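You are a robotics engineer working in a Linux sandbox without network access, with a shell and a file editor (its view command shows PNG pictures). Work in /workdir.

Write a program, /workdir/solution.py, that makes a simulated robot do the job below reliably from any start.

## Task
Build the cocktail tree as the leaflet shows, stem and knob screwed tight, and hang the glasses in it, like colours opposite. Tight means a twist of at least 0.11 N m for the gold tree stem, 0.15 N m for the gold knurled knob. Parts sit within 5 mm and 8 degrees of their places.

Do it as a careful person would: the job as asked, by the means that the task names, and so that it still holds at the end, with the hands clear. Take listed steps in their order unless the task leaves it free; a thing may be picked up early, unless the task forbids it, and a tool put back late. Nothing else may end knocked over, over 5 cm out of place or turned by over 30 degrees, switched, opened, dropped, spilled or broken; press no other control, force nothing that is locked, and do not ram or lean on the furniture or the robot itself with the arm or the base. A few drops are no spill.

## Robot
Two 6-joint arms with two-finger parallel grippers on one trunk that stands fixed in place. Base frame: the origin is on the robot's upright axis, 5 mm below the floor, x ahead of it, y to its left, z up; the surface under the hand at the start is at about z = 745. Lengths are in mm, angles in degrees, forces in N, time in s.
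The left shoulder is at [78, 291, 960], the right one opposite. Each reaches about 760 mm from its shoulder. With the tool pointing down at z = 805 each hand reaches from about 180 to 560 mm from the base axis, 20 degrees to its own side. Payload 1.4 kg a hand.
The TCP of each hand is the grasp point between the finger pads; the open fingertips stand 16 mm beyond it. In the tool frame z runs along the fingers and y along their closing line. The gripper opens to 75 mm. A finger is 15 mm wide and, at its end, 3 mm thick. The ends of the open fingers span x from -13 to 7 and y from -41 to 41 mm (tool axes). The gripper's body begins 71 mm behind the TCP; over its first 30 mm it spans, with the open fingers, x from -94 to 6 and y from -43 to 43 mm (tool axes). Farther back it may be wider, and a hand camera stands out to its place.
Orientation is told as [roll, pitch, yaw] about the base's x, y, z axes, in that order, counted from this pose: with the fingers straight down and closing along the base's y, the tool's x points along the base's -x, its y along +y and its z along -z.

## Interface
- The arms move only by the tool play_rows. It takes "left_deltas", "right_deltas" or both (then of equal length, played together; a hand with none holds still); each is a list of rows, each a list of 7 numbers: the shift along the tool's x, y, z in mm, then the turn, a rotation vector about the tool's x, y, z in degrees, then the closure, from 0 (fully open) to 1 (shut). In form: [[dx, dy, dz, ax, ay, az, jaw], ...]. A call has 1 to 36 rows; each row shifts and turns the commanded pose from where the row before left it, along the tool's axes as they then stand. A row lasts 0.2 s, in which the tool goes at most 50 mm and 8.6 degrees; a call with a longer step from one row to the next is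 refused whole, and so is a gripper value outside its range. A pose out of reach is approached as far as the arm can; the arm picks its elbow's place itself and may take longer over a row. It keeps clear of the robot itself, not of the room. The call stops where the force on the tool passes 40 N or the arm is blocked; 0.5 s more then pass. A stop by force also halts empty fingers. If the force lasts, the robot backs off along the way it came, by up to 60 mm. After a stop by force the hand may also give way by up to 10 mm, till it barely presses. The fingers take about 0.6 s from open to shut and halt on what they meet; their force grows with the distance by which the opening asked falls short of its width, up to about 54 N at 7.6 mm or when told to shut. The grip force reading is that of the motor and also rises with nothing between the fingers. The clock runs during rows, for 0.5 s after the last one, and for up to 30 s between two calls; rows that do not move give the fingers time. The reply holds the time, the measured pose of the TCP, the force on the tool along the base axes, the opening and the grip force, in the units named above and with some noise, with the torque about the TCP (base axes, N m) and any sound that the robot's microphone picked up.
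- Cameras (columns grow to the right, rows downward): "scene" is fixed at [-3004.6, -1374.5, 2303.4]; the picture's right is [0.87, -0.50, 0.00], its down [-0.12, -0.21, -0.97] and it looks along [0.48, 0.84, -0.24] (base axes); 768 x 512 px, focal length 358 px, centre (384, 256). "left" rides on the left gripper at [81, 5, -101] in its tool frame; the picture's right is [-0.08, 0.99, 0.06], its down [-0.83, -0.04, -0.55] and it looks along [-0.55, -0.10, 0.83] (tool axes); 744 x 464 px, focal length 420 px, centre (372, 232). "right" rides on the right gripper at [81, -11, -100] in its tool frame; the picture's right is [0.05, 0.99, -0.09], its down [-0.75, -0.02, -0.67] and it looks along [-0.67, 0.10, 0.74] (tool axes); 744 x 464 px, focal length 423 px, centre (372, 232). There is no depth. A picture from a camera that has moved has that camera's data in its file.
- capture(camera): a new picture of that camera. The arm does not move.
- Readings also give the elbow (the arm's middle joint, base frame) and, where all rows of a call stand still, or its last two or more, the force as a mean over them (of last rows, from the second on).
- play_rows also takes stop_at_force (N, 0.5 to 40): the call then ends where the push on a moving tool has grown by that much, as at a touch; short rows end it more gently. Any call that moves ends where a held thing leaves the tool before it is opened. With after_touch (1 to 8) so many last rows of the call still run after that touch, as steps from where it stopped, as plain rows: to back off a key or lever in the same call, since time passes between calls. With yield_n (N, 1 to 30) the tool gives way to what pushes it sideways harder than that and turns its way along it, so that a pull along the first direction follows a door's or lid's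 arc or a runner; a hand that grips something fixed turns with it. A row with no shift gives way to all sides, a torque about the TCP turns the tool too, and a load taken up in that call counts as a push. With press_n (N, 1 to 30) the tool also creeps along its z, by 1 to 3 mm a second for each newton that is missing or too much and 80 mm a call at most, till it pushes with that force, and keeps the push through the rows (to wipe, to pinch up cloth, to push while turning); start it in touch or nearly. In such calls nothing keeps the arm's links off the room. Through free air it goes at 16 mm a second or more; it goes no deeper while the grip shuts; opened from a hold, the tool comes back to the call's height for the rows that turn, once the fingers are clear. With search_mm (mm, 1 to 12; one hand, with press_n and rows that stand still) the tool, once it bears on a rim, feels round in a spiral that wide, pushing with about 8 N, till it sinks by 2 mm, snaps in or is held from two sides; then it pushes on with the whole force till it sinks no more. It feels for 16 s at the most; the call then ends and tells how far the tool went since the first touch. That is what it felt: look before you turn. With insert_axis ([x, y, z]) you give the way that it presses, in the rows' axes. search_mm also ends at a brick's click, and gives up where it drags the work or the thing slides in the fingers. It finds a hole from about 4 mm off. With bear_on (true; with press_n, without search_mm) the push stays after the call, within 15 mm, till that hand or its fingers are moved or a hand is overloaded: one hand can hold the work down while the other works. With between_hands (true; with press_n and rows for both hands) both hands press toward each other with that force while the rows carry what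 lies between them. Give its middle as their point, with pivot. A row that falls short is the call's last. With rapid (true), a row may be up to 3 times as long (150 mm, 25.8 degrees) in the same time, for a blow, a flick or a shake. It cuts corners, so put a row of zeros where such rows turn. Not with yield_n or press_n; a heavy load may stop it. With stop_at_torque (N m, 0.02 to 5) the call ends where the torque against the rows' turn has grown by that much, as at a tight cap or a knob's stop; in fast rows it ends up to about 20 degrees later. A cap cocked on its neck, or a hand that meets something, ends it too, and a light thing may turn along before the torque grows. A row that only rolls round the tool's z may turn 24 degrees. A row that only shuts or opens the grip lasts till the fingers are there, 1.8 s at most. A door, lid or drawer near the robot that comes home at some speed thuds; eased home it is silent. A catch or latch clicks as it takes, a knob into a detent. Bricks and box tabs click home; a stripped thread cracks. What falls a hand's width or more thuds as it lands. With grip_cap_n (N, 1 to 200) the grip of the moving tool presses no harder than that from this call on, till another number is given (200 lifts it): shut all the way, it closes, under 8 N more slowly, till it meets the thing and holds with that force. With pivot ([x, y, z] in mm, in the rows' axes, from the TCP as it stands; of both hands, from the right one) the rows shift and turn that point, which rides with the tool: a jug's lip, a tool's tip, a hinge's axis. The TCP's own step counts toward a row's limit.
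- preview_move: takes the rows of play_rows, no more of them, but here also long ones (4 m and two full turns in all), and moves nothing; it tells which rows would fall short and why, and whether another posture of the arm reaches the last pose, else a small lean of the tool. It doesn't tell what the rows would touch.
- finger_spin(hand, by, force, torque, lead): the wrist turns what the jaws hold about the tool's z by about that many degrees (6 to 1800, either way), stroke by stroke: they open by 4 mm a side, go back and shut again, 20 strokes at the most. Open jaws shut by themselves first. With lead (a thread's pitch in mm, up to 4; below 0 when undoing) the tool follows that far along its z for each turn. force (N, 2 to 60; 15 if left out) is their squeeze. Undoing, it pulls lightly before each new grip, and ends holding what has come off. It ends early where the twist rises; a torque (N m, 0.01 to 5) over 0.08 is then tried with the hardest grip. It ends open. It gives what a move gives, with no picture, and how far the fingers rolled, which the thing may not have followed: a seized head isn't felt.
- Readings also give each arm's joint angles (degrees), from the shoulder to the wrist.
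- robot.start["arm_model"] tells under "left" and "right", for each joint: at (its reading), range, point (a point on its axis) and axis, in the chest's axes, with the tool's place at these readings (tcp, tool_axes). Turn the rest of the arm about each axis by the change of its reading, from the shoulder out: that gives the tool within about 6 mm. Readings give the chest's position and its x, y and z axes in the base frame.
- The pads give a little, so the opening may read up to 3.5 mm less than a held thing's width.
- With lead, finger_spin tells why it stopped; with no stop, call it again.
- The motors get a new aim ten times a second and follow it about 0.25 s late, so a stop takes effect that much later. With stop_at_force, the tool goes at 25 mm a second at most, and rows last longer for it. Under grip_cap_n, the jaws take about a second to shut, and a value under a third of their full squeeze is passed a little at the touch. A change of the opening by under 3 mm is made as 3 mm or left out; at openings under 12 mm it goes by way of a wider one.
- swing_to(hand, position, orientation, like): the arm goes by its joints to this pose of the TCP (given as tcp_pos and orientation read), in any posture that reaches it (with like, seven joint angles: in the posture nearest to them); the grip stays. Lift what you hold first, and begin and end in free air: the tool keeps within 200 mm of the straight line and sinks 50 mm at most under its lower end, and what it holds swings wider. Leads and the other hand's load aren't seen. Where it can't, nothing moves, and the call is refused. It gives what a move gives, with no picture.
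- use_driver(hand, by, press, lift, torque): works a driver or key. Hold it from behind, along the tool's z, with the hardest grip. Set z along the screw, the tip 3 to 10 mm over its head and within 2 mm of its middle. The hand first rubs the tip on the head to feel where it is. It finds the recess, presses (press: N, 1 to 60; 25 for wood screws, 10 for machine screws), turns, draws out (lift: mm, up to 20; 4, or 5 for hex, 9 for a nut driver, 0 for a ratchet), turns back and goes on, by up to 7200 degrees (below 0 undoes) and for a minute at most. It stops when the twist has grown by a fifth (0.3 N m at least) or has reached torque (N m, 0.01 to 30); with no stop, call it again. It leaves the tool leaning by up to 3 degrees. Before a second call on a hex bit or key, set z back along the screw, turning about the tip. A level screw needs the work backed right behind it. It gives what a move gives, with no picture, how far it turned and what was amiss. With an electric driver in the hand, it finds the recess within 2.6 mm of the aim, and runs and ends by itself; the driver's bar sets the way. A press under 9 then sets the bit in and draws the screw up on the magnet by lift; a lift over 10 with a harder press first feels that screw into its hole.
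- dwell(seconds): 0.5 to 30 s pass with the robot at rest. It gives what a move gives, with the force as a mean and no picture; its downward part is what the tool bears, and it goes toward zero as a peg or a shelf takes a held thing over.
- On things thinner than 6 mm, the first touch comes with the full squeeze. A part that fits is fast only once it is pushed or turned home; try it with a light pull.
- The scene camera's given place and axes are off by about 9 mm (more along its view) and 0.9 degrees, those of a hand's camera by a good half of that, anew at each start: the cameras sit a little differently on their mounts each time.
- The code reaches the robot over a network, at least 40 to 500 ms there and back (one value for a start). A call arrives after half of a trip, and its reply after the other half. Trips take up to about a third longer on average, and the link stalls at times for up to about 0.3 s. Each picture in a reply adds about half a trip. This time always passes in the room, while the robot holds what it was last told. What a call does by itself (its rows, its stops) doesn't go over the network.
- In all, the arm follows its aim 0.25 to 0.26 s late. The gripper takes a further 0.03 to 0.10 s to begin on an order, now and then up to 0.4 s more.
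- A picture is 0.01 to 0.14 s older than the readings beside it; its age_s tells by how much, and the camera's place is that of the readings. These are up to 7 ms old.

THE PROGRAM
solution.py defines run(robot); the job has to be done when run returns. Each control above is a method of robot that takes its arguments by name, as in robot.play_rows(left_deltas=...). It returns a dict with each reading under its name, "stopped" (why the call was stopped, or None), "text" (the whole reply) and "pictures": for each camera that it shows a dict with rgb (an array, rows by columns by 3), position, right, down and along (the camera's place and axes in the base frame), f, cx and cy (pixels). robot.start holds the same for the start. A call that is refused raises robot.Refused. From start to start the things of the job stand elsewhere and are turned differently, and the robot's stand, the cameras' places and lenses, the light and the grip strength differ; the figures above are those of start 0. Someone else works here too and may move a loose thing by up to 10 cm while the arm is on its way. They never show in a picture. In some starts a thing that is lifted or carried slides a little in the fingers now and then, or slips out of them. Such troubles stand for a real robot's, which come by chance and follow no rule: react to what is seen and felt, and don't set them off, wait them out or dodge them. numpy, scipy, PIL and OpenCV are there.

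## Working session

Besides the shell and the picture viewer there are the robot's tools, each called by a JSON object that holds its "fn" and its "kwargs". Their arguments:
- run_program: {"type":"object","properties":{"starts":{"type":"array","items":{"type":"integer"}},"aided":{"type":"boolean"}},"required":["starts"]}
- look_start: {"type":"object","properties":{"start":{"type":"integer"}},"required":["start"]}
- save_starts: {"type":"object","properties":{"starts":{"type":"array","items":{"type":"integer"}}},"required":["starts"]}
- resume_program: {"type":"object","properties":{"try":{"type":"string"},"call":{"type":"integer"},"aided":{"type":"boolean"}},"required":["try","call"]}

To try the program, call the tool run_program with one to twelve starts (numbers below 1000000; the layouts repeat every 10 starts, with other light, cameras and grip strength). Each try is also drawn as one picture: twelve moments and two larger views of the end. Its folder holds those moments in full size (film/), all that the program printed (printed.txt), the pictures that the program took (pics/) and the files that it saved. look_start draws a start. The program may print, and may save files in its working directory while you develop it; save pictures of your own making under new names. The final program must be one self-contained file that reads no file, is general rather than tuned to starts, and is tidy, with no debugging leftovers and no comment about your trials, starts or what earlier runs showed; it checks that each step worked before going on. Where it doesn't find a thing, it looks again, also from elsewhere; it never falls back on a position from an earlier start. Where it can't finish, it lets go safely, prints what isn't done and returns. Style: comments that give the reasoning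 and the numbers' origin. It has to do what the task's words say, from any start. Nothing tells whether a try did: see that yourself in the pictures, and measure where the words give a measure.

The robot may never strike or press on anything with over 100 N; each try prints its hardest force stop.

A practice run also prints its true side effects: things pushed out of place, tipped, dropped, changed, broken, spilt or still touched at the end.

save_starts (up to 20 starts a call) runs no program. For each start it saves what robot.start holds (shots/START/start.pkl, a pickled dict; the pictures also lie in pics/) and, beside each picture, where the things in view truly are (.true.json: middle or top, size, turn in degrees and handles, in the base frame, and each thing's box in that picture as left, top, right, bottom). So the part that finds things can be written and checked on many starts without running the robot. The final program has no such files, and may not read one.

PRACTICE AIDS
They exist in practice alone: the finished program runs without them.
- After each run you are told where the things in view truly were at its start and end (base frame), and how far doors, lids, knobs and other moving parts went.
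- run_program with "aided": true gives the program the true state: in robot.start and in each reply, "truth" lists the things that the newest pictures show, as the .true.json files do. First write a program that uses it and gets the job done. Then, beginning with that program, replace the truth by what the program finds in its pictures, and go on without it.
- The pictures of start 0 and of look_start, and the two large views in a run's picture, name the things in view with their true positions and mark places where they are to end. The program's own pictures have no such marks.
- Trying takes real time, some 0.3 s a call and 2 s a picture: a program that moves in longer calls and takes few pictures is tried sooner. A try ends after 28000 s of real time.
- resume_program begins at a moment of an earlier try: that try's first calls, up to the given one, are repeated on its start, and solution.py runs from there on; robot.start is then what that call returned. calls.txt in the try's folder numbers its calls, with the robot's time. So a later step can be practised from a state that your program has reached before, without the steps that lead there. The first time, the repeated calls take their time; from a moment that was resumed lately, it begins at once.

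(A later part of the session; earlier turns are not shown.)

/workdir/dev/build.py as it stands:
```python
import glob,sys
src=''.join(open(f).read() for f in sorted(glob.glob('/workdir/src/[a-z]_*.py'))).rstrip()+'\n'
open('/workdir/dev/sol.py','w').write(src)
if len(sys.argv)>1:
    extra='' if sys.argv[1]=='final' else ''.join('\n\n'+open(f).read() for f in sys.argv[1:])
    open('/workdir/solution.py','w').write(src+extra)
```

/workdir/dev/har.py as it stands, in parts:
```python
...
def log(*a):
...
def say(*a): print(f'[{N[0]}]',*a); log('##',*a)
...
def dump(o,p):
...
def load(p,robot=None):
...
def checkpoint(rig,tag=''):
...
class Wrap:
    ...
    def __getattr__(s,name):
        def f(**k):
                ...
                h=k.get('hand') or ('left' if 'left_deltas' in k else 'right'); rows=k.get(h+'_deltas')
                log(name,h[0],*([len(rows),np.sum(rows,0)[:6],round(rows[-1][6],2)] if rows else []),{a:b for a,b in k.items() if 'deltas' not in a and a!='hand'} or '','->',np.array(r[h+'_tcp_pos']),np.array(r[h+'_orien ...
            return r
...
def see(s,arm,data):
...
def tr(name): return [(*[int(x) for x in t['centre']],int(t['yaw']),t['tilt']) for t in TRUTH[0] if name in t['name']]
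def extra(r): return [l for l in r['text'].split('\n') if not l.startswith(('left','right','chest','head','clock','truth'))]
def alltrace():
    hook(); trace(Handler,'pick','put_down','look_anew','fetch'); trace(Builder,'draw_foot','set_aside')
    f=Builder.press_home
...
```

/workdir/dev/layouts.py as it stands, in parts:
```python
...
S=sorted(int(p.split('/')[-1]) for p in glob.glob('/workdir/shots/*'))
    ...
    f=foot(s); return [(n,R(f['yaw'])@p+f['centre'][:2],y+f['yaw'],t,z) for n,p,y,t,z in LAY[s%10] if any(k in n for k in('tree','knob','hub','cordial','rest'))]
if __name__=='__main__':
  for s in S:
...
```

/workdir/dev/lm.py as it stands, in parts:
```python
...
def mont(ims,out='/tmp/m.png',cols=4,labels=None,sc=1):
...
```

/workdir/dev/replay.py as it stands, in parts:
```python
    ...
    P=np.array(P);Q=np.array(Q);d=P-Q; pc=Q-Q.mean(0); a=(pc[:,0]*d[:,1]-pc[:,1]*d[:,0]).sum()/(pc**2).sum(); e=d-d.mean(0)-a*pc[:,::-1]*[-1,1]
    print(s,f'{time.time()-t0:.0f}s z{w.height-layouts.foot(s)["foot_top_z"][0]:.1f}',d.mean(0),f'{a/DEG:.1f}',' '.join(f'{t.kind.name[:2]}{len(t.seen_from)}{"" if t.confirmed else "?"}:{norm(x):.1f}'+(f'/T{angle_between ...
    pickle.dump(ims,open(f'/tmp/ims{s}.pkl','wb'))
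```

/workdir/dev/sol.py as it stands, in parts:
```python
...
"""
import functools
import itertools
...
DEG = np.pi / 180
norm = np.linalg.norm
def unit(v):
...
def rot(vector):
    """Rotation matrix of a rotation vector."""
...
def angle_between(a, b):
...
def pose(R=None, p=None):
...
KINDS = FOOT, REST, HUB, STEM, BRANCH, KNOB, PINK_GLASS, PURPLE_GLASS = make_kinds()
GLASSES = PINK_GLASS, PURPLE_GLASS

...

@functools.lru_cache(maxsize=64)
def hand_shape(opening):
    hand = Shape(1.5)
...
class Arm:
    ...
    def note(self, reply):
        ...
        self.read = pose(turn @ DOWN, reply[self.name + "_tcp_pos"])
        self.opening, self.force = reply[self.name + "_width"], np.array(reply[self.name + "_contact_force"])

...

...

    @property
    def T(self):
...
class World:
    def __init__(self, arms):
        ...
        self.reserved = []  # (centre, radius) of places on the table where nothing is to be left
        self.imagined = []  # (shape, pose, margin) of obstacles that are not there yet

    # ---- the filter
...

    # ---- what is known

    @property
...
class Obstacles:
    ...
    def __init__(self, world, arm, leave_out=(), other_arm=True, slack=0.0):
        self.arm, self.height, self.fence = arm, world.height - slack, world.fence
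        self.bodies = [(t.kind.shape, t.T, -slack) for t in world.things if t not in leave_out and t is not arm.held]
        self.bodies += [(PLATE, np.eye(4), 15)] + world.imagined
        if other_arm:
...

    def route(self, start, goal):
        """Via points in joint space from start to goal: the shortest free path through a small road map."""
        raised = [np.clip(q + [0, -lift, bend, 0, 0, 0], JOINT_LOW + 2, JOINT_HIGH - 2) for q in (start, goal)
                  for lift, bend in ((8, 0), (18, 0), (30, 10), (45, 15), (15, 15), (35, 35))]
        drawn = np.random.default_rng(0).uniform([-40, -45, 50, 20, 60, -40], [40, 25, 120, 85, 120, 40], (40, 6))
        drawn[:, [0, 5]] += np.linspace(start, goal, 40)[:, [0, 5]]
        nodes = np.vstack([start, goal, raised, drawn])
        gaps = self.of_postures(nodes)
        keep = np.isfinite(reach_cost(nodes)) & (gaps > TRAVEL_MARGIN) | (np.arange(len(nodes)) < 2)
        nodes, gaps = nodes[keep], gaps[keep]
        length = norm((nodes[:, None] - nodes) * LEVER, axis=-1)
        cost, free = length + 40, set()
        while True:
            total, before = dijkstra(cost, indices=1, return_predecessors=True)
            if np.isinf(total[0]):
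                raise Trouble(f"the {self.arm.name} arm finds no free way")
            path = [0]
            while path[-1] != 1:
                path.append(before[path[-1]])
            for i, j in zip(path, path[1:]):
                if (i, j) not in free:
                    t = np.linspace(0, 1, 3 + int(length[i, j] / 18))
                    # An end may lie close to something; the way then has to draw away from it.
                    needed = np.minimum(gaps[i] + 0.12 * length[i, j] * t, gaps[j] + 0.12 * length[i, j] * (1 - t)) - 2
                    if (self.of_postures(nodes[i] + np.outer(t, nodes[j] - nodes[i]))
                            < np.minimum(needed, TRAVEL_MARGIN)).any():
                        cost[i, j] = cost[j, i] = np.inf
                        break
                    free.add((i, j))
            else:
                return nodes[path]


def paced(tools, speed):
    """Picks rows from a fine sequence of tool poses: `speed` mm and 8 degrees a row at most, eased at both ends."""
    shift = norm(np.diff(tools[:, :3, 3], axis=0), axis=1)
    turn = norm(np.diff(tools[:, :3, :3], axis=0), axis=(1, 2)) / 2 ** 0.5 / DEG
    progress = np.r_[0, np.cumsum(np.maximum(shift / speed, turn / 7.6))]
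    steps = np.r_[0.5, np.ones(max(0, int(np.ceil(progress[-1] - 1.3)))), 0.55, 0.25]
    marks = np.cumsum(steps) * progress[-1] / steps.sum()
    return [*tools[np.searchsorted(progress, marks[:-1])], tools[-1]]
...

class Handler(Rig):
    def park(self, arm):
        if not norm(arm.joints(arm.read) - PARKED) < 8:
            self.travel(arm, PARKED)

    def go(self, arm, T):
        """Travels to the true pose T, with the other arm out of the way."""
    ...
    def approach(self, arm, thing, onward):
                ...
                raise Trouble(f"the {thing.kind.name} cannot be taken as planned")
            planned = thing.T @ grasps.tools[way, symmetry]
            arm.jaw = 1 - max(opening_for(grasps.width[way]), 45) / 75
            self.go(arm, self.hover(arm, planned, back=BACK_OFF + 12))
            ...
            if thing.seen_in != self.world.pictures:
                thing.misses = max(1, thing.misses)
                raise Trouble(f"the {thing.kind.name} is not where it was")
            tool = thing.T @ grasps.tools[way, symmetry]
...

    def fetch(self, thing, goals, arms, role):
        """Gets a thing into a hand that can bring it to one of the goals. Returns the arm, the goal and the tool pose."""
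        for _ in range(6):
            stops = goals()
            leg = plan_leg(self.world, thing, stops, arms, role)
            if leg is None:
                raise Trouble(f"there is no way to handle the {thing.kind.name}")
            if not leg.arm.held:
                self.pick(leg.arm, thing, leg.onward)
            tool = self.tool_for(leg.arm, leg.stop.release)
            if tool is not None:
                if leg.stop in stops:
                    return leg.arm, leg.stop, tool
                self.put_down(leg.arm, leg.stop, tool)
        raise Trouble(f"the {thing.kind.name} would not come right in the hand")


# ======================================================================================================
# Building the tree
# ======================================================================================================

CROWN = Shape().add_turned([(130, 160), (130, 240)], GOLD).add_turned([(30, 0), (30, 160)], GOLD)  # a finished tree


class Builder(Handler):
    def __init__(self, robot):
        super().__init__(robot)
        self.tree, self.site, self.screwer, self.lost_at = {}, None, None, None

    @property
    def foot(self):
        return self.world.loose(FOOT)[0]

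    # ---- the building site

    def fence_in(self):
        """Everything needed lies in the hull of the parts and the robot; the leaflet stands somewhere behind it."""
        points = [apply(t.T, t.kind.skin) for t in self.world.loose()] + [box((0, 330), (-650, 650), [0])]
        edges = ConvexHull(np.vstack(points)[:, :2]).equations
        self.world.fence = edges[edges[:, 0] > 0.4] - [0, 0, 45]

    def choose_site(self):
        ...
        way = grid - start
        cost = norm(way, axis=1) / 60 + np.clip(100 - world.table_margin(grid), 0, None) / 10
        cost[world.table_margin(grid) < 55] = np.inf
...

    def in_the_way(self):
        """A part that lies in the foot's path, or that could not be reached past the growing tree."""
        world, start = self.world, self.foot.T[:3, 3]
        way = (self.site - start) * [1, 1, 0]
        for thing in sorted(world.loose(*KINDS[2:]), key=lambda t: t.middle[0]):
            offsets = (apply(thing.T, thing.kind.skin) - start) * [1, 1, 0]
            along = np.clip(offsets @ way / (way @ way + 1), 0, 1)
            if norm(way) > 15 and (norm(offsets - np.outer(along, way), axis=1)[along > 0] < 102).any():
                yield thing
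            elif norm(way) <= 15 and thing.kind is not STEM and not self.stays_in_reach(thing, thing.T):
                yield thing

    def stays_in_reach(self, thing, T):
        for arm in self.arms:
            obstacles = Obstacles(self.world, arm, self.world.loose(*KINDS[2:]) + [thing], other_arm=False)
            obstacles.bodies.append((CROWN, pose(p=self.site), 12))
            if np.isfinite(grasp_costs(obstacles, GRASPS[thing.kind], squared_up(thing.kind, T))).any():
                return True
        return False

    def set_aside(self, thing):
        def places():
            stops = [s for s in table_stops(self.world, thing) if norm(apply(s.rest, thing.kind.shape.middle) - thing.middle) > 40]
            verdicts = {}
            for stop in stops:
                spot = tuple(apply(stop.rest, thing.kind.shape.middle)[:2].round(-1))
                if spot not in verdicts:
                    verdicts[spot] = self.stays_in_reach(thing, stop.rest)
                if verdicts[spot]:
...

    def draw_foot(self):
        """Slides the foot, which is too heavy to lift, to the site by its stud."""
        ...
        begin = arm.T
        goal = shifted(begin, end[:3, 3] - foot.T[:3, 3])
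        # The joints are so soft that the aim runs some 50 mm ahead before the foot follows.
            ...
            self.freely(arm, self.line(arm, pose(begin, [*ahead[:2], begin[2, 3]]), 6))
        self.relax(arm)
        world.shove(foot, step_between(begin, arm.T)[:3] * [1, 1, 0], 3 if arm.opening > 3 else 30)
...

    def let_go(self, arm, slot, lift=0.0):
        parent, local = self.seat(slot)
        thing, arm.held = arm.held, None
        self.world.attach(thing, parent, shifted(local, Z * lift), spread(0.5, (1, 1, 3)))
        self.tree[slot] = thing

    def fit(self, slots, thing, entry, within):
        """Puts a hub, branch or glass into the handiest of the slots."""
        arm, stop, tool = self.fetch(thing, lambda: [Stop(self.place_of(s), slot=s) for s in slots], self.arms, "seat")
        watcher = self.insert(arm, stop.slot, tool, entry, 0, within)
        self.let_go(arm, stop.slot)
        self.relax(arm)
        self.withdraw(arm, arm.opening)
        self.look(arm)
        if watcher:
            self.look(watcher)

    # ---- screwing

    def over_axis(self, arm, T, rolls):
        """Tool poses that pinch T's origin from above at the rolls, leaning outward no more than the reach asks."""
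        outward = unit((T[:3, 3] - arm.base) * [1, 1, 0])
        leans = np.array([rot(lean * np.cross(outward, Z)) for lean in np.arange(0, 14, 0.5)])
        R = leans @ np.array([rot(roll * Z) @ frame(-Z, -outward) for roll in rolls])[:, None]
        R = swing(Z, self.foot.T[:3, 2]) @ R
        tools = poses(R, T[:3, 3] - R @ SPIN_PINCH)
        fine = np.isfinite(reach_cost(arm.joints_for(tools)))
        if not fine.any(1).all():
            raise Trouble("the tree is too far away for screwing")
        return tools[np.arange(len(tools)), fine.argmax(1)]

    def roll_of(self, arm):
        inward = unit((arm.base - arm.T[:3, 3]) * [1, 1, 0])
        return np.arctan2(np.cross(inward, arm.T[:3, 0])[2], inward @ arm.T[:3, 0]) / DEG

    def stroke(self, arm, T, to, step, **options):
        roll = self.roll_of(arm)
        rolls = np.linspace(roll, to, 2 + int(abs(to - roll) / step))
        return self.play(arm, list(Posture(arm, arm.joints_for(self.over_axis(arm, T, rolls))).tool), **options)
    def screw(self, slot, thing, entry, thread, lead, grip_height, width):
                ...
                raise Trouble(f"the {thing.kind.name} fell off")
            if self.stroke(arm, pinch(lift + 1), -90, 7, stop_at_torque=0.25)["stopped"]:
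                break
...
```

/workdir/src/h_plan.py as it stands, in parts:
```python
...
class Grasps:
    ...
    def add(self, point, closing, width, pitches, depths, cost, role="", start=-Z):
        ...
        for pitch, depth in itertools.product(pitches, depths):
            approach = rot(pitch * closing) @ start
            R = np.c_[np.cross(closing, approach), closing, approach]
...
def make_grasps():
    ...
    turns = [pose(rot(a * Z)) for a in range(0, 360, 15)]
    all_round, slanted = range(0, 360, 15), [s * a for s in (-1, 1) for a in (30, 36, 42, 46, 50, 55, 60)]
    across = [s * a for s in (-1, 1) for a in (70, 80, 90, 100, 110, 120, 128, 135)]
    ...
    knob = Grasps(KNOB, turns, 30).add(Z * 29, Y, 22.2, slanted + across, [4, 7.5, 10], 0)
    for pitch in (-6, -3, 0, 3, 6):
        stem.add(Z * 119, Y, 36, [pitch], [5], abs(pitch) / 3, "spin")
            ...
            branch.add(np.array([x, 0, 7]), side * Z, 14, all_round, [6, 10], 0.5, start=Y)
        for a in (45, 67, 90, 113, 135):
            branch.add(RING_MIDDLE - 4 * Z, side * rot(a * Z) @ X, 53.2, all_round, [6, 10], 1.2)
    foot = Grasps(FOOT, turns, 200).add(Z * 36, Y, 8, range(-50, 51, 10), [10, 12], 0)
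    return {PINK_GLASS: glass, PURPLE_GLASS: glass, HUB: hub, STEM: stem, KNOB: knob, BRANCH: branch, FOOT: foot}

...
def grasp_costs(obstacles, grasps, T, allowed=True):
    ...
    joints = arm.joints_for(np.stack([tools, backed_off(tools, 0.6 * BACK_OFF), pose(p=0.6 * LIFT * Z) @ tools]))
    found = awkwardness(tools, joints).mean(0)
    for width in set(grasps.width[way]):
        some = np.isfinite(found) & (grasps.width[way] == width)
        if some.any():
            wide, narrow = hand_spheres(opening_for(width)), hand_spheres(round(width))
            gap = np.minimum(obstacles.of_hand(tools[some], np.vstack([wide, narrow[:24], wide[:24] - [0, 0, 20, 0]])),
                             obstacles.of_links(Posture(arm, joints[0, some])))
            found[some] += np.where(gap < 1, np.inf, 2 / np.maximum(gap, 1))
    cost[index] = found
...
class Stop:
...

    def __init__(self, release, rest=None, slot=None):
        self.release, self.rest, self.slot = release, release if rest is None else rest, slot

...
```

```bash
cd /workdir/src; export OPENBLAS_NUM_THREADS=1; cat > /workdir/dev/ed.py <<'E'
def sub(f,*pairs):
    p=f'/workdir/src/{f}' if not f.startswith('/') else f
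    import glob
    p=glob.glob(p+'*')[0]; s=open(p).read()
    for a,b in zip(pairs[::2],pairs[1::2]):
        if isinstance(a,tuple):
            i=s.index(a[0]); j=s.index(a[1],i) if a[1] else len(s); s=s[:i]+b+s[j:]
        else:
            assert s.count(a)==1,(s.count(a),a); s=s.replace(a,b)
    open(p,'w').write(s)
E
cd ../dev; python3 - <<'E'
from ed import sub
sub('e_arm','''self.opening, self.force = reply[self.name + "_width"], np.array(reply[self.name + "_contact_force"])''',
 '''self.opening, self.twist = reply[self.name + "_width"], reply[self.name + "_ft_torque"][2]''')
sub('f_world','''        self.imagined = []  # (shape, pose, margin) of obstacles that are not there yet
''','''        self.unlucky = []  # tool poses at which something went wrong
''',
'''    # ---- what is known
''','''    def pin(self, thing, position, play):
        """Tells the filter that a thing's seat holds it at that position, within some play."""
        H = np.zeros((3, len(self.P)))
        H[:, thing.slots[:3]] = np.eye(3)
        self.update(H, thing.local[:3, 3] - position, play ** 2 * np.eye(3))

    # ---- what is known
''')
sub('g_motion',"[(PLATE, np.eye(4), 15)] + world.imagined","[(PLATE, np.eye(4), 15)]",
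"self.arm, self.height, self.fence = arm, world.height - slack, world.fence","self.arm, self.height, self.fence, self.unlucky = arm, world.height - slack, world.fence, world.unlucky")
sub('h_plan',
('    all_round, slanted','    for pitch in (-6'),'''    all_round, slanted = range(0, 360, 15), [s * a for s in (-1, 1) for a in (30, 36, 42, 46, 50, 55, 60, 65)]
    across = [s * a for s in (-1, 1) for a in (70, 80, 90, 100, 110, 120, 128, 135, 139)]
    glass = Grasps(PINK_GLASS, turns, 12).add(Z * 55, Y, 56, range(-70, 71, 10), [0], 0, "seat")
    glass.add(Z * 65, Y, 56, (-71, -67, -63), [8], 1, "seat")  # these reach farthest
    hub = Grasps(HUB, turns[::6] + [turn @ pose(rot(180 * X), Z * HUB_HEIGHT) for turn in turns[::6]], 25)
    hub.add(Z * HUB_HEIGHT / 2, Y, 56, range(-90, 90, 9), [3, 6, 9], 0, "seat")
    for side in (-1, 1):
        hub.add(Z * HUB_HEIGHT / 2 + [16 * side, 0, 5], -side * Y, 56, (-52, -47, -40), [9], 1, "seat")
    stem = Grasps(STEM, turns, 200).add(Z * 58, Y, 22.2, slanted + across, [0, 4, 8], 0)  # at its centre of mass
    knob = Grasps(KNOB, turns, 30).add(Z * 29, Y, 22.2, slanted + across, [4, 7.5, 10], 0)
''',
('        for a in (45, 67','    return {PINK'),'''        for a in (35, 50, 70, 90, 110, 130, 145):  # across the ring, closing level as the branch lies on the table
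            closing = side * unit(np.cross(rot(a * Z) @ Y, BRANCH.rests[0][0][2]))
            branch.add(RING_MIDDLE - 4 * Z, closing, 53.2, all_round, [7, 10], 1.2)
    foot = Grasps(FOOT, turns, 200).add(Z * 36, Y, 8, [-60, -57, -54, *range(-50, 51, 10)], [10, 12], 0)
''',
"approach = rot(pitch * closing) @ start","approach = rot(pitch * closing) @ unit(start - closing * (closing @ start))",
'''    found = awkwardness(tools, joints).mean(0)
''','''    found = awkwardness(tools, joints).mean(0)
    for tool in obstacles.unlucky:
        found += 4 * (norm((tools - tool)[:, :3] * [60, 60, 60, 1], axis=(1, 2)) < 30)
''',
'''            gap = np.minimum(obstacles.of_hand(tools[some], np.vstack([wide, narrow[:24], wide[:24] - [0, 0, 20, 0]])),
                             obstacles.of_links(Posture(arm, joints[0, some])))
''','''            gap = np.min([obstacles.of_hand(tools[some], np.vstack([wide, narrow[:24], wide[::3] - [0, 0, 25, 0]])),
                          obstacles.of_hand(pose(p=LIFT * Z) @ tools[some], wide[-39:]),
                          *(obstacles.of_links(Posture(arm, q[some])) for q in joints)], axis=0)
''')
sub('i_handling',
'''class Handler(Rig):
''','''class Handler(Rig):
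    def __init__(self, robot):
        super().__init__(robot)
        self.attempted, self.lost_at = None, None

''',
'''            planned = thing.T @ grasps.tools[way, symmetry]
''','''            planned = self.attempted = thing.T @ grasps.tools[way, symmetry]
''',
'''                thing.misses = max(1, thing.misses)
''','''                thing.misses, self.lost_at = max(1, thing.misses), thing.middle
''',
('    def fetch(',None),'''    def fetch(self, thing, goals, arms, role):
        """Gets a thing into a hand that can bring it to one of the goals. Returns the arm, the goal and the tool pose."""
        for _ in range(6):
            stops = goals()
            leg = plan_leg(self.world, thing, stops, arms, role)
            if leg is None:
                raise NoWay(thing)
            if not leg.arm.held:
                self.pick(leg.arm, thing, leg.onward)
            tool = self.attempted = self.tool_for(leg.arm, leg.stop.release)
            if tool is not None:
                if leg.stop in stops:
                    return leg.arm, leg.stop, tool
                self.put_down(leg.arm, leg.stop, tool)
        raise Trouble(f"the {thing.kind.name} would not come right in the hand")

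    def lay_down(self, arm):
        """Puts the load on the nearest free place as it hangs in the fingers, and lets it settle as it will."""
        world, thing = self.world, arm.held
        grid = box(range(220, 640, 30), range(-720, 721, 30), [world.height])
        room = np.minimum(room_around(world, grid, [thing]), thing.kind.shape.radius + 30)
        for spot, yaw in itertools.product(grid[np.argsort(norm(grid - thing.middle, axis=1) - 10 * room)[:60]],
                                           (0, 45, -45, 90, -90)):
            R = rot(yaw * Z) @ thing.T[:3, :3]
            stop = Stop(pose(R, spot - [*(R @ thing.kind.shape.middle)[:2], (thing.kind.shape.points @ R[2]).min()]))
            tool = self.attempted = self.tool_for(arm, stop.release)
            if tool is not None:
                return self.put_down(arm, stop, tool)
        raise Trouble(f"there is no place to put the {thing.kind.name} down")

    def draw_nearer(self, thing):
        """Hooks the shut fingertips over a part that lies too far away for a grasp, and draws it over the table."""
        arm = min(self.arms, key=lambda a: norm(thing.middle - a.base))
        arm.jaw = 0.4
        self.go(arm, self.hover(arm, plan_hook(self.world, arm, thing)[0], up=45))
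        self.look(arm)
        if thing.misses:
            raise Trouble(f"the {thing.kind.name} is not where it was")
        tool, pull = plan_hook(self.world, arm, thing)
        arm.jaw, self.attempted = 0.98, tool
        self.go(arm, self.hover(arm, tool, up=22))
        self.move(arm, shifted(tool, 14 * Z), 8, within=2)
        self.move(arm, shifted(tool, -4 * Z), 4)  # about 2 N
        self.freely(arm, [shifted(arm.aim, pull * (k + 1) / 20) for k in range(20)])
        self.relax(arm)
        self.world.shove(thing, (arm.T[:3, 3] - tool[:3, 3]) * [0.8, 0.8, 0], 15)
        self.move(arm, self.hover(arm, arm.T, up=50), 10)
        self.look_anew(thing)


''')
sub('g_motion','''@functools.lru_cache(maxsize=64)
def hand_spheres''','''class NoWay(Trouble):
    def __init__(self, thing):
        super().__init__(f"there is no way to handle the {thing.kind.name}")
        self.thing = thing


@functools.lru_cache(maxsize=64)
def hand_spheres''')
open('/workdir/src/h_plan.py','a').write('''def plan_hook(world, arm, thing):
    """A tool pose with the shut fingertips resting behind a bump of the thing, and the pull that is to follow."""
    inward = unit((arm.base - thing.middle) * [1, 1, 0])
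    ground = pose(frame(Z, inward), [*thing.middle[:2], world.height])
    body = apply(inv(ground) @ thing.T, thing.kind.bulk)
    xs, ys = np.arange(-60, 100, 2.0), np.arange(-52, 53, 4.0)
    obstacles, best = Obstacles(world, arm, [thing], other_arm=False), (np.inf, None)
    # Rolled by a quarter turn the camera is beside the hand, so that it can lie flat and reach far.
    for lean, roll in itertools.product((30, 40, 48, 54, 58, 61, 64, 67), (-90, 90)):
        ahead = body[:, 0] - xs[:, None]
        under = np.where(ahead > -2, body[:, 2] + 3 - ahead * np.tan((80 - lean) * DEG), 0)  # the fingers taper by 10
        rests = np.array([under[:, abs(body[:, 1] - y) < 6].max(1, initial=4) for y in ys])
        climbs = np.max([np.roll(rests, -k, axis=1) for k in range(9)], axis=0) - rests
        climbs = np.min([np.roll(climbs, k, axis) for k in (-1, 0, 1) for axis in (0, 1)], axis=0)  # if it is a little off
        j, i = np.nonzero(climbs > 2.5)
        if len(i):
            R = ground[:3, :3] @ rot(lean * Y) @ frame(-Z, X) @ rot(roll * Z)
            tools = poses(R, apply(ground, np.c_[xs[i], ys[j], rests[j, i]]) - 16 * R[:, 2])
            joints = arm.joints_for(tools)
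            costs = reach_cost(joints) - np.minimum(climbs[j, i], 7) + 0.1 * abs(ys[j] - body[:, 1].mean())
            costs[np.minimum(obstacles.of_hand(tools, hand_spheres(2)),
                             obstacles.of_links(Posture(arm, np.nan_to_num(joints)))) < 1] = np.inf
            best = min(best, (costs.min(), tools[costs.argmin()]), key=lambda entry: entry[0])
    skin = apply(thing.T, thing.kind.skin) + 4 * Z
    free = obstacles.of_spheres(skin + np.arange(10, 81, 10)[:, None, None] * inward, np.zeros(len(skin))) > 2
    if best[1] is None or not free[:2].all():
        raise Trouble(f"the {thing.kind.name} is out of reach")
    return best[1], inward * 10 * np.cumprod(free).sum()


''')
sub('j_build',
('''        self.tree, self.site, self.screwer''','''    @property'''),'''        self.tree, self.site, self.screwer = {}, None, None

''',
'''        cost = norm(way, axis=1) / 60 +''','''        cost = np.interp(norm(way, axis=1), (0, 14, 15, 1200), (0, 0.2, 2.5, 22))
        cost +=''',
('    def in_the_way(','    def set_aside('),'''    def in_the_way(self):
        """The parts that lie in the foot's path or, once it has arrived, that the growing tree would cut off."""
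        world, start = self.world, self.foot.T[:3, 3]
        way = (self.site - start) * [1, 1, 0]
        for thing in sorted(world.loose(*PARTS), key=self.remoteness):
            offsets = (apply(thing.T, thing.kind.skin) - start) * [1, 1, 0]
            along = np.clip(offsets @ way / (way @ way + 1), 0, 1)
            if norm(way) > 15 and (norm(offsets - np.outer(along, way), axis=1)[along > 0] < 102).any():
                yield thing
            elif norm(way) <= 15 and thing.kind is not STEM and not self.in_reach(thing, thing.T):
                yield thing

    def remoteness(self, thing):
        return min(norm(thing.middle - arm.base) for arm in self.arms)

    def in_reach(self, thing, T, crowned=True):
        """Whether the thing could be gripped at T if no other part were there, but the finished tree."""
        for arm in self.arms:
            obstacles = Obstacles(self.world, arm, self.world.loose(*PARTS) + [thing], other_arm=False)
            obstacles.bodies += [(CROWN, pose(p=self.site), 12)] * crowned
            if np.isfinite(grasp_costs(obstacles, GRASPS[thing.kind], squared_up(thing.kind, T))).any():
                return True
        return False

''',
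"self.stays_in_reach(thing, stop.rest)","self.in_reach(thing, stop.rest)",
'''    def draw_foot(self):''','''    def make_way(self, thing):
        """Helps a part for which no chain of picks and puts is found."""
        if thing.parent in self.arms:
            return self.lay_down(thing.parent)
        if self.in_reach(thing, thing.T, crowned=False):
            for other in sorted(self.world.loose(*PARTS), key=lambda t: norm(t.middle - thing.middle))[1:4]:
                with contextlib.suppress(NoWay):
                    return self.set_aside(other)
        return self.draw_nearer(thing)

    def draw_foot(self):''',
('''        goal = shifted(begin, end''','''        self.relax(arm)'''),'''        way = end[:3, 3] - foot.T[:3, 3]
        goal = begin[:3, 3] + way + 6 * unit(way)  # under this pull the hand is read some 6 mm ahead of where it is
        # The joints are so soft that the aim runs 50 mm or more ahead before the foot follows.
        for _ in range(12 + int(norm(way) / 8)):
            left = goal - arm.T[:3, 3]
            if left @ unit(way) < 3 or arm.opening < 3 or norm(step_between(arm.read, arm.aim)[:3]) > 130:
                break
            self.freely(arm, [shifted(arm.aim, unit(left) * np.clip(norm(left), 8, 24) * k / 4) for k in (1, 2, 3, 4)])
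''',
('    def let_go(','    # ---- screwing'),'''    def let_go(self, arm, slot, lift=0.0):
        parent, local = self.seat(slot)
        thing, arm.held = arm.held, None
        self.world.attach(thing, parent, shifted(local, Z * lift), spread(2, (3, 3, 6)))
        self.tree[slot] = thing

    def verify(self, slot, since):
        """Makes sure, by two pictures later than `since`, that a part sits in its slot; else takes it for loose."""
        world, thing, (_, local) = self.world, self.tree[slot], self.seat(slot)
        for _ in range(4):
            off = inv(local) @ thing.local
            fine = norm(off[:3, 3]) < 3.5 and angle_between(off[:3, 2], Z) < 6  # the task allows 5 mm and 8 degrees
            if len(thing.seen_from) >= since + 2 + (not fine):
                break
            self.look_anew(thing, elevations=(28, 38, 20, 50))
        if len(thing.seen_from) > since and fine:
            return world.pin(thing, local[:3, 3], 1.0 if thing.kind in GLASSES else 0.4)
        del self.tree[slot]
        world.attach(thing, world.table, inv(world.table.T) @ thing.T, spread(3, 4))
        if len(thing.seen_from) == since:
            self.lost_at = thing.middle
            world.forget(thing)
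        raise Trouble(f"the {thing.kind.name} does not sit in its place")

    def fit(self, slot, thing, entry, within):
        """Puts the hub, a branch or a glass into its slot."""
        arm, _, tool = self.fetch(thing, lambda: [Stop(self.place_of(slot))], self.arms, "seat")
        watcher = self.insert(arm, slot, tool, entry, 0, within)
        since = len(thing.seen_from)
        self.let_go(arm, slot)
        self.relax(arm)
        self.withdraw(arm, arm.opening)
        self.look(arm)
        if watcher:
            self.look(watcher)
        self.verify(slot, since)

''',
('''            if self.stroke(arm, pinch(lift + 1), -90, 7, stop_at''',None),'''            for roll in range(70, -91, -20):
                self.stroke(arm, pinch(lift + 1), roll, 7.5)
                if arm.twist > 0.2:
                    break
            if arm.twist > 0.2:
                break
        thing.local, since = self.seat(slot)[1], len(thing.seen_from)
        self.tighten(arm, watcher)
        self.relax(arm)
        self.withdraw(arm, width)
        if ("hub", 0) in self.tree:
            self.world.loosen(self.tree["hub", 0], spread(0, (0, 0, 25)))
        self.look(watcher)
        self.verify(slot, since)

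    def tighten(self, arm, watcher):
        pass

    # ---- the job

    def due(self):
        """The next slot in the leaflet's order and the kinds that may go there; (None, None) if there is none."""
        free = [slot for slot in SLOTS if slot not in self.tree]
        if not free:
            return None, None
        name = free[0][0]
        # The far side comes first, while nothing is in the way.
        slot = max((s for s in free if s[0] == name),
                   key=lambda s: min(norm(self.place_of(s)[:3, 3] - arm.base) for arm in self.arms))
        if name != "glass":
            return slot, [kind for kind in KINDS if kind.name == name]
        hung = [((k - slot[1]) % 2 == 0, thing.kind) for (name, k), thing in self.tree.items() if name == "glass"]
        return slot, [kind for kind in GLASSES if all(opposite == (other is kind) for opposite, other in hung)]

    def next_step(self):
        """Does whatever is due next. Returns False once nothing is."""
        world, (slot, kinds) = self.world, self.due()
        if slot is None:
            return False
        held = [arm.held for arm in self.arms if arm.held]
        if held and held[0].kind not in kinds:
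            self.set_aside(held[0])
            return True
        if set(world.lacking()) - {REST} or self.site is None:
            self.survey(near=self.lost_at)
            self.lost_at = None
            self.fence_in()
        if slot[0] == "stem":
            self.choose_site()
            for thing in self.in_the_way():
                self.set_aside(held[0] if held else thing)
                return True
            if norm((self.site - self.foot.T[:3, 3])[:2]) > 15:
                self.set_aside(held[0]) if held else self.draw_foot()
                return True
            world.reserved = [(self.site, 150)]
        thing = held[0] if held else min(world.loose(*kinds), key=self.remoteness)
        if slot[0] == "stem":
            self.screw(slot, thing, 11, 5, 1.25, 119, 36)
        elif slot[0] == "knob":
            self.screw(slot, thing, 9, 4, 1.0, 28, 22.2)
        else:
            self.fit(slot, thing, *{"hub": (35, 1.0), "branch": (PEG_LENGTH, 0.6), "glass": (GLASS_SINKS, 1.5)}[slot[0]])
        return True

    def build(self):
        for arm in self.arms:
            self.world.see(arm, self.robot.start["pictures"][arm.name])
        setbacks = []
        while setbacks.count(len(self.tree)) < SETBACKS:
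            try:
                try:
                    if not self.next_step():
                        break
                except NoWay as trouble:
                    self.make_way(trouble.thing)
            except Trouble as trouble:
                self.setback(trouble)
                setbacks.append(len(self.tree))
        for arm in self.arms:
            self.park(arm)

    def setback(self, trouble):
        print(f"Setback: {trouble}.")
        if self.attempted is not None:
            self.world.unlucky.append(self.attempted)


def run(robot):
    Builder(robot).build()
''',
'''

class Builder(Handler):''','''SLOTS = [("stem", 0), ("hub", 0), ("knob", 0), *itertools.product(("branch", "glass"), range(4))]
SETBACKS = 8


class Builder(Handler):''')
sub('a_base','import functools','import contextlib\nimport functools')
sub('c_parts','GLASSES = PINK_GLASS, PURPLE_GLASS','PARTS, GLASSES = KINDS[2:], KINDS[-2:]')
sub('h_plan','''    def __init__(self, release, rest=None, slot=None):
        self.release, self.rest, self.slot = release, release if rest is None else rest, slot''','''    def __init__(self, release, rest=None):
        self.release, self.rest = release, release if rest is None else rest''')
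E
python3 build.py
cat > mklay.py <<'E'
from har import *
import layouts
out={}
for s in (0,1,2,13,4,5,16,7,8,9):
    D=pickle.load(open(f'../runs/008_start{s}/log.pkl','rb'))
    arms={h:Arm(h,D['start']) for h in('left','right')}; w=World(list(arms.values()))
    for h in arms: w.see(arms[h],D['start']['pictures'][h])
    for l in D['log']:
        for a in arms.values(): a.note(l['r'])
        w.see(arms[l['h']],l['pic'])
    for t in list(w.things):
        if not t.confirmed and sum(u.kind is t.kind for u in w.things)>t.kind.count: w.forget(t)
    out[s%10]=(s,w); print(s,len(w.things))
dump(out,'lay.pkl')
E
python3 mklay.py | tr '\n' ' '
cat > ../solution.py <<'E'
import sys; sys.path.insert(0,'/workdir/dev')
from har import *
alltrace()
START=int(os.getcwd().split('start')[-1])
def tighten(H,L,W):
    h=L.name; nm='knurled' if ('knob',0) in H.tree else 'tree stem'
    def st(r,cap=False):
        if cap: H.robot.capture(camera=W.name)
        return f"{r[h+'_orientation'][2]}/{r[h+'_ft_torque'][2]}"+(str(extra(r)) if extra(r) else '')+(f" [{[t[2:4] for t in tr(nm)]} {[t[3] for t in tr('foot')+tr('hub')]}]" if cap else '')
    def turn(a,**k): return H.play(L,[L.aim@pose(rot(a*Z))],**k)
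    log('## T',st(H.shut(L,200),1))
    top=1.3 if (START,nm) in ((34,'tree stem'),(44,'knurled'),(46,'knurled')) else 0.35
    o=[]
    for i in range(30):
        o.append(st(turn(1.5),i%2==1))
        if L.twist>top or L.opening<10: break
    log('## T',*o)
Builder.tighten=tighten
S.SETBACKS=3
def run(robot): drive(robot)
E
cat >> har.py <<'E'
def drive(robot,H=None):
    ns=Builder.next_step
    def step(s): checkpoint(s); return ns(s)
    Builder.next_step=step
    sb=Builder.setback
    def setback(s,t): log('## TROUBLE',t,[f'{f.name}:{f.lineno}' for f in traceback.extract_tb(t.__traceback__) if 'sol' in f.filename][2:]); print(N[0],end=' '); sb(s,t)
    Builder.setback=setback
    H=H or Builder(Wrap(robot))
    try: H.build()
    except Exception: say(traceback.format_exc()[-700:])
    say('END',len(H.tree),'pics',H.world.pictures,'cpu',round(time.process_time()))
E
sed -i "s/'w',r\[h+'_width'\]/'t',r[h+'_ft_torque'][2],'w',r[h+'_width']/; s/trace(Builder,'draw_foot','set_aside')/trace(Builder,'draw_foot','set_aside','draw_nearer','make_way','lay_down','verify')/; s/log(name,h\[0\]/log(h[0]/" har.py
```

```text
0 13 1 13 2 13 13 13 4 13 5 13 16 13 7 13 8 13 9 13 
```

```bash
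cd /workdir/dev; export OPENBLAS_NUM_THREADS=1; cat > fake.py <<'E'
"""kinematic stand-in: tests planning and flow only"""
from har import *
import layouts,har
class FR:
    Refused=KeyError
def make(s):
    s0,w=load('lay.pkl')[s%10]
    f0,f=layouts.foot(s0),layouts.foot(s)
    foot=[t for t in w.things if t.kind is FOOT][0]
    M=pose(rot((f['yaw']-f0['yaw'])*Z),[*f['centre'][:2],0])@pose(p=-foot.local[:3,3]*[1,1,0])
    for t in w.things: t.local=M@t.local; t.seen_from=[X*0,X*100]; t.misses=0
    tm=World.table_margin
    grid=box(MAP_X,MAP_Y,[0]); m=tm(w,apply(inv(M),grid)).reshape(w.white.shape)
    w.white,w.not_white=(m>0)*1.,(m<=0)*1.
    H=Builder.__new__(Builder); Rig.__init__=lambda s,r:None; H.arms=w.arms; H.world=w; H.__init__(None); H.robot=FR()
    for a in H.arms: a.read=a.aim=Posture(a,PARKED).tool
    return H
OUT=[]
def play(s,arm,aims,**k):
    N[0]+=1
    if np.isnan(arm.joints(aims[-1])).any(): OUT.append('NAN'); return {'stopped':None}
    arm.read=arm.aim=aims[-1]
    if arm.jaw<1: arm.opening=75*(1-arm.jaw)
    arm.twist=0.5
    return {'stopped':None}
def shut(s,arm,f): arm.jaw=1.; arm.opening=s.wd
def look(s,arm):
    w=s.world; w.pictures+=1
    for t in w.things: t.seen_in=w.pictures; t.seen_from.append(arm.camera.T[:3,3])
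ap=Handler.approach
def approach(s,arm,t,on):
    way=ap(s,arm,t,on); s.wd=GRASPS[t.kind].width[way]; OUT.append(arm.name[0].upper()+t.kind.name[:2]); return way
def press(s,arm,slot,*a):
    arm.read=arm.aim=shifted(arm.read,-Z*s.height_over(arm.held,slot)); tilt=angle_between(arm.held.T[:3,2]*np.sign(arm.held.T[2,2]),Z); OUT.append('+'+(f'{tilt:.0f}' if tilt>2.5 else '')); return True
ins=Handler.inspect
def inspect(s,*a,**k):
    r=ins(s,*a,**k)
    if r is None: OUT.append('(blind)')
    return r
def tag(name,t):
    f=getattr(Builder,name)
    def g(s,*a,**k): OUT.append(t(s,*a) if callable(t) else t); return f(s,*a,**k)
    setattr(Builder,name,g)
def install():
    Rig.play,Rig.shut,Rig.look,Handler.approach,Builder.press_home,Handler.inspect=play,shut,look,approach,press,inspect
    World.see=lambda *a:None; FR.start={'pictures':{'left':0,'right':0}}
    tag('set_aside','>'); tag('draw_nearer',lambda s,t:f'HOOK-{t.kind.name[:2]}'); tag('lay_down','LAY'); tag('draw_foot',lambda s:f'DRAG{norm((s.site-s.foot.middle)[:2]):.0f}')
    def setback(s,t):
        OUT.append(f'[{t} '+','.join(f.name for f in traceback.extract_tb(t.__traceback__)[2:] if 'sol' in f.filename and f.name not in('next_step','travel','route'))+']')
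        if s.attempted is not None: s.world.unlucky.append(s.attempted)
        dump(s,'/tmp/fail.pkl')
    Builder.setback=setback; S.SETBACKS=3
    ns=Builder.next_step
    def step(s):
        if len(OUT)>90: raise RuntimeError('loop')
        return ns(s)
    Builder.next_step=step
if __name__=='__main__':
    install()
    for s in map(int,sys.argv[1:]):
        OUT.clear(); H=make(s); t0=time.time()
        try: H.build()
        except Exception: OUT.append(traceback.format_exc()[-300:]); dump(H,'/tmp/fail.pkl')
        print(s,len(H.tree),f'{time.time()-t0:.0f}s',H.site[:2],' '.join(OUT).replace('> ','>').replace(' +','+'),flush=True)
E
cat > fk.sh <<'E'
cd /workdir/dev; export OPENBLAS_NUM_THREADS=1; python3 build.py; echo ${@:-0 30 40 1 21 2 12 3 33 4 24 34 5 15 6 16 26 7 37 8 9 49} | xargs -n 1 -P 2 timeout 250 python3 fake.py 2>&1 | cut -c1-600
E
bash fk.sh 34 6 15 40
```

```text
34 0 3s [460. 160.] >Lkn >HOOK-br [the branch is out of reach draw_nearer,plan_hook] >HOOK-br [the branch is out of reach draw_nearer,plan_hook] >HOOK-br [the branch is out of reach draw_nearer,plan_hook]
6 4 6s [450. 265.] Lst Lst+ Lhu+ Lkn Lkn+ Lbr Lbr+ Lbr [the left arm finds no free way fit,fetch,pick,approach,go] [the left arm finds no free way fit,fetch,pick,approach,go] [the left arm finds no free way fit,fetch,pick,approach,go] ~~~^^^^^^^^^^^^^
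  File "/workdir/dev/sol.py", line 1248, in travel
    vias = Obstacles(self.world, arm).route(arm.joints(arm.read), joints)
  File "/workdir/dev/sol.py", line 1177, in route
    raise Trouble(f"the {self.arm.name} arm finds no free way")
sol.Trouble: the left arm finds no free way

15 1 4s [350. -50.] DRAG46 Lfo >Rkn >HOOK-br Rst Rst Rst (blind)+ (watcher)
    ~~~~~~~~~^^^^^^^^^
  File "/workdir/dev/fake.py", line 29, in look
    for t in w.things: t.seen_in=w.pictures; t.seen_from.append(arm.camera.T[:3,3])
                                                                ^^^^^^^^^^
AttributeError: 'NoneType' object has no attribute 'camera'

40 5 9s [390. 115.] >Lhu DRAG104 Lfo >Lbr >Lkn Rst Lst Lst+ Lhu+ Lkn Lkn+ Lbr+ Lbr Lbr+ Lbr [the left arm finds no free way fit,fetch,pick,approach,go] [the left arm finds no free way fit,fetch,pick,approach,go] [the left arm finds no free way fit,fetch,pick,approach,go]
```

```bash
cd /workdir/dev; export OPENBLAS_NUM_THREADS=1; cat > top.py <<'E'
from har import *
def top(H,sc=.5):
    w=H.world; im=np.full((int(950*sc),int(1600*sc),3),60,np.uint8)
    px=lambda p:np.c_[(800-np.atleast_2d(p)[:,1])*sc,(950-np.atleast_2d(p)[:,0])*sc].astype(np.int32)
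    g=box(MAP_X,MAP_Y,[0]); cv2.fillConvexPoly(im,cv2.convexHull(px(g[w.table_margin(g)>0])),(235,235,235))
    col={GOLD:(200,160,0),WALNUT:(90,50,20),MARBLE:(60,100,70),BEECH:(220,180,140),PINK:(255,120,170),PURPLE:(130,60,200)}
    for t in sorted(w.things,key=lambda t:t.middle[2]):
        for c,k in zip(t.kind.shape.corners,t.kind.shape.colours): cv2.fillConvexPoly(im,cv2.convexHull(px(apply(t.T,c))),col[k])
    for a in H.arms:
        for sh,T in a.bodies():
            for c in sh.corners: cv2.polylines(im,[cv2.convexHull(px(apply(T,c)))],True,(0,0,0))
        cv2.circle(im,tuple(px(a.base)[0].tolist()),int(690*sc),(255,0,0))
    if H.site is not None: cv2.circle(im,tuple(px(H.site)[0].tolist()),int(130*sc),(0,0,255))
    return im
def why(o,q):
    p=Posture(o.arm,(q+o.arm.joint_errors(q))[None]); return f'q{q} all{o.of_postures(q[None])} links{o.of_links(p)} hand{o.of_hand(p.tool,hand_spheres(45))}'
if __name__=='__main__':
    from lm import mont
    mont([top(load(f)) for f in sys.argv[1:]],cols=2,labels=[f[-12:] for f in sys.argv[1:]])
E
python3 - <<'E'
from ed import sub
sub('/workdir/dev/fake.py',"        dump(s,'/tmp/fail.pkl')\n","        dump(s,f'/tmp/f{s.s}.pkl')\n","dump(H,'/tmp/fail.pkl')","dump(H,f'/tmp/f{s}.pkl')","H.robot=FR()","H.robot=FR(); H.s=s",
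"    Builder.setback=setback;","""    rt=Obstacles.route
    def route(o,a,b):
        try: return rt(o,a,b)
        except Trouble:
            if not any(x[0]=='q' for x in OUT): OUT.append(why(o,a)+' -> '+why(o,b))
            raise
    Obstacles.route=route
    Builder.setback=setback;""","import layouts,har","import layouts,har\nfrom top import why")
E
bash fk.sh 34 6 15 40 | cut -c1-330; python3 top.py /tmp/f{34,6,15,40}.pkl
```

```text
34 0 4s [460. 160.] >Lkn >HOOK-br [the branch is out of reach draw_nearer,plan_hook] >HOOK-br [the branch is out of reach draw_nearer,plan_hook] >HOOK-br [the branch is out of reach draw_nearer,plan_hook]
6 4 6s [450. 265.] Lst Lst+ Lhu+ Lkn Lkn+ Lbr Lbr+ Lbr q[  26.5   36.2  148.9  -49.4   41.2 -106.3] all[11.1] links[30.] hand[2.7] ->q[38.7 41.5 89.1 47.9 87.8 69.6] all[25.9] links[30.] hand[16.7] [the left arm finds no free way fit,fetch,pick,approach,go] [the left arm finds no free way fit,fetch,pick,approach,go] [the left ar
  File "/workdir/dev/fake.py", line 55, in route
    try: return rt(o,a,b)
                ~~^^^^^^^
  File "/workdir/dev/sol.py", line 1177, in route
    raise Trouble(f"the {self.arm.name} arm finds no free way")
sol.Trouble: the left arm finds no free way

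15 1 4s [350. -50.] DRAG46 Lfo >Rkn >HOOK-br Rst Rst Rst (blind)+ (watcher)
    ~~~~~~~~~^^^^^^^^^
  File "/workdir/dev/fake.py", line 30, in look
    for t in w.things: t.seen_in=w.pictures; t.seen_from.append(arm.camera.T[:3,3])
                                                                ^^^^^^^^^^
AttributeError: 'NoneType' object has no attribute 'camera'

40 5 9s [390. 115.] >Lhu DRAG104 Lfo >Lbr >Lkn Rst Lst Lst+ Lhu+ Lkn Lkn+ Lbr+ Lbr Lbr+ Lbr q[51.7 58.9 58.4 65.1 74.  82.2] all[21.3] links[30.] hand[17.2] ->q[ 54.4  57.1  57.   69.5  59.  -95.7] all[29.8] links[30.] hand[25.5] [the left arm finds no free way fit,fetch,pick,approach,go] [the left arm finds no free way fit,fetcTraceback (most recent call last):
  File "/workdir/dev/top.py", line 19, in <module>
    mont([top(load(f)) for f in sys.argv[1:]],cols=2,labels=[f[-12:] for f in sys.argv[1:]])
              ~~~~^^^
  File "/workdir/dev/har.py", line 26, in load
    u=U(open(p,'rb')); u.robot=robot; return u.load()
                                             ~~~~~~^^
AttributeError: Can't get attribute 'FR' on <module '__main__' from '/workdir/dev/top.py'>
```

View /tmp/m.png

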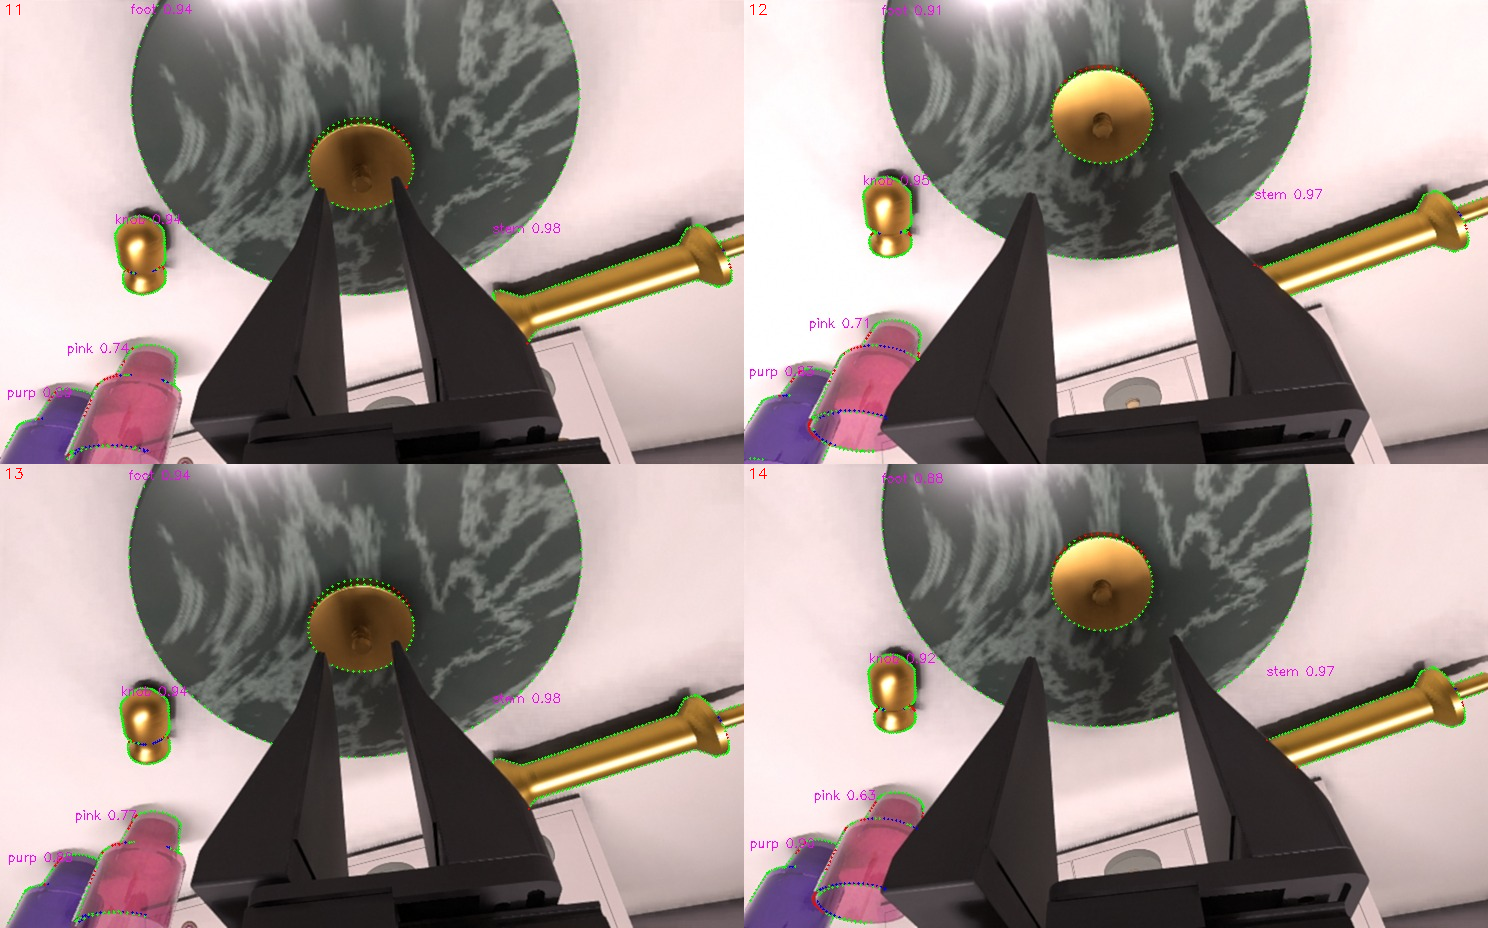

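```bash
cd /workdir/dev; export OPENBLAS_NUM_THREADS=1; python3 - <<'E'
from ed import sub
sub('/workdir/dev/fake.py',"class FR:\n    Refused=KeyError","class FR(Wrap):\n    Refused=KeyError\n    def __init__(s): pass")
sub('g_motion',('    def route(','def paced'),'''    def route(self, start, goal):
        """Via points in joint space from start to goal: the shortest free path through a small road map."""
        raised = [np.clip(q + [0, -lift, bend, 0, 0, 0], JOINT_LOW + 2, JOINT_HIGH - 2) for q in (start, goal)
                  for lift, bend in ((8, 0), (18, 0), (30, 10), (45, 15), (15, 15), (35, 35))]
        drawn = np.random.default_rng(0).uniform([-40, -45, 50, 20, 60, -40], [40, 25, 120, 85, 120, 40], (40, 6))
        drawn[:, [0, 5]] += np.linspace(start, goal, 40)[:, [0, 5]]
        nodes = np.vstack([start, goal, raised, drawn])
        shifts = np.vstack([unit(box((-1, 0, 1), (-1, 0, 1), (0.3, 1.5))) * far for far in (35, 100)])
        escapes = self.arm.joints(poses(np.eye(3), shifts)[:, None] @ Posture(self.arm, nodes[:2]).tool).reshape(-1, 6)
        more = np.vstack([nodes, escapes[np.isfinite(reach_cost(escapes))]])
        for road_map, margin in ((nodes, TRAVEL_MARGIN), (more, TRAVEL_MARGIN), (more, TRAVEL_MARGIN / 2)):
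            vias = self.shortest(road_map, margin)
            if vias is not None:
                return vias
        raise Trouble(f"the {self.arm.name} arm finds no free way")

    def shortest(self, nodes, margin):
        """The shortest path from the first node to the second; a link is checked only when it is about to be used."""
        gaps = self.of_postures(nodes)
        keep = np.isfinite(reach_cost(nodes)) & (gaps > margin) | (np.arange(len(nodes)) < 2)
        nodes, gaps = nodes[keep], gaps[keep]
        length = norm((nodes[:, None] - nodes) * LEVER, axis=-1)
        cost, free = length + 40, set()
        while True:
            total, before = dijkstra(cost, indices=1, return_predecessors=True)
            if np.isinf(total[0]):
                return None
            path = [0]
            while path[-1] != 1:
                path.append(before[path[-1]])
            for i, j in zip(path, path[1:]):
                if (i, j) not in free:
                    t = np.linspace(0, 1, 3 + int(length[i, j] / 18))
                    # An end may lie close to something; the way then has to draw away from it.
                    gain = margin / 150 * length[i, j]
                    needed = np.minimum(np.minimum(gaps[i] + gain * t, gaps[j] + gain * (1 - t)) - 2, margin)
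                    if (self.of_postures(nodes[i] + np.outer(t, nodes[j] - nodes[i])) < needed).any():
                        cost[i, j] = cost[j, i] = np.inf
                        break
                    free.add((i, j))
            else:
                return nodes[path]


''')
sub('j_build',"        self.look(watcher)\n        self.verify(slot, since)\n\n    def tighten","        self.look(arm)\n        self.verify(slot, since)\n\n    def tighten")
E
bash fk.sh 34 6 15 40 | cut -c1-330; python3 top.py /tmp/f{34,6,15,40}.pkl 2>&1 | tail -1
```

```text
34 0 3s [460. 160.] >Lkn >HOOK-br [the branch is out of reach draw_nearer,plan_hook] >HOOK-br [the branch is out of reach draw_nearer,plan_hook] >HOOK-br [the branch is out of reach draw_nearer,plan_hook]
6 11 8s [450. 265.] Lst Lst+ Lhu+ Lkn Lkn+ Lbr Lbr+ Lbr Lbr+ Lbr+ Lbr+ Lpu+ Lpi+ Lpi+ Lpu+
15 11 13s [350. -50.] DRAG46 Lfo >Rkn >HOOK-br Rst Rst Rst (blind)+ Rhu+ Rkn Rkn Rkn+ Lbr+ Lbr Lbr+ Lbr+ Lbr+ Rpu+ Rpi+ Rpi+ Rpu+
40 11 11s [390. 115.] >Lhu DRAG104 Lfo >Lbr >Lkn Rst Lst Lst+ Lhu+ Lkn Lkn+ Lbr+ Lbr Lbr+ Lbr Lbr+ Lbr Lbr+ Rpu+ Rpi+ Rpi+ Rpu (blind)+
AttributeError: Can't get attribute 'FR' on <module '__main__' from '/workdir/dev/top.py'>
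```

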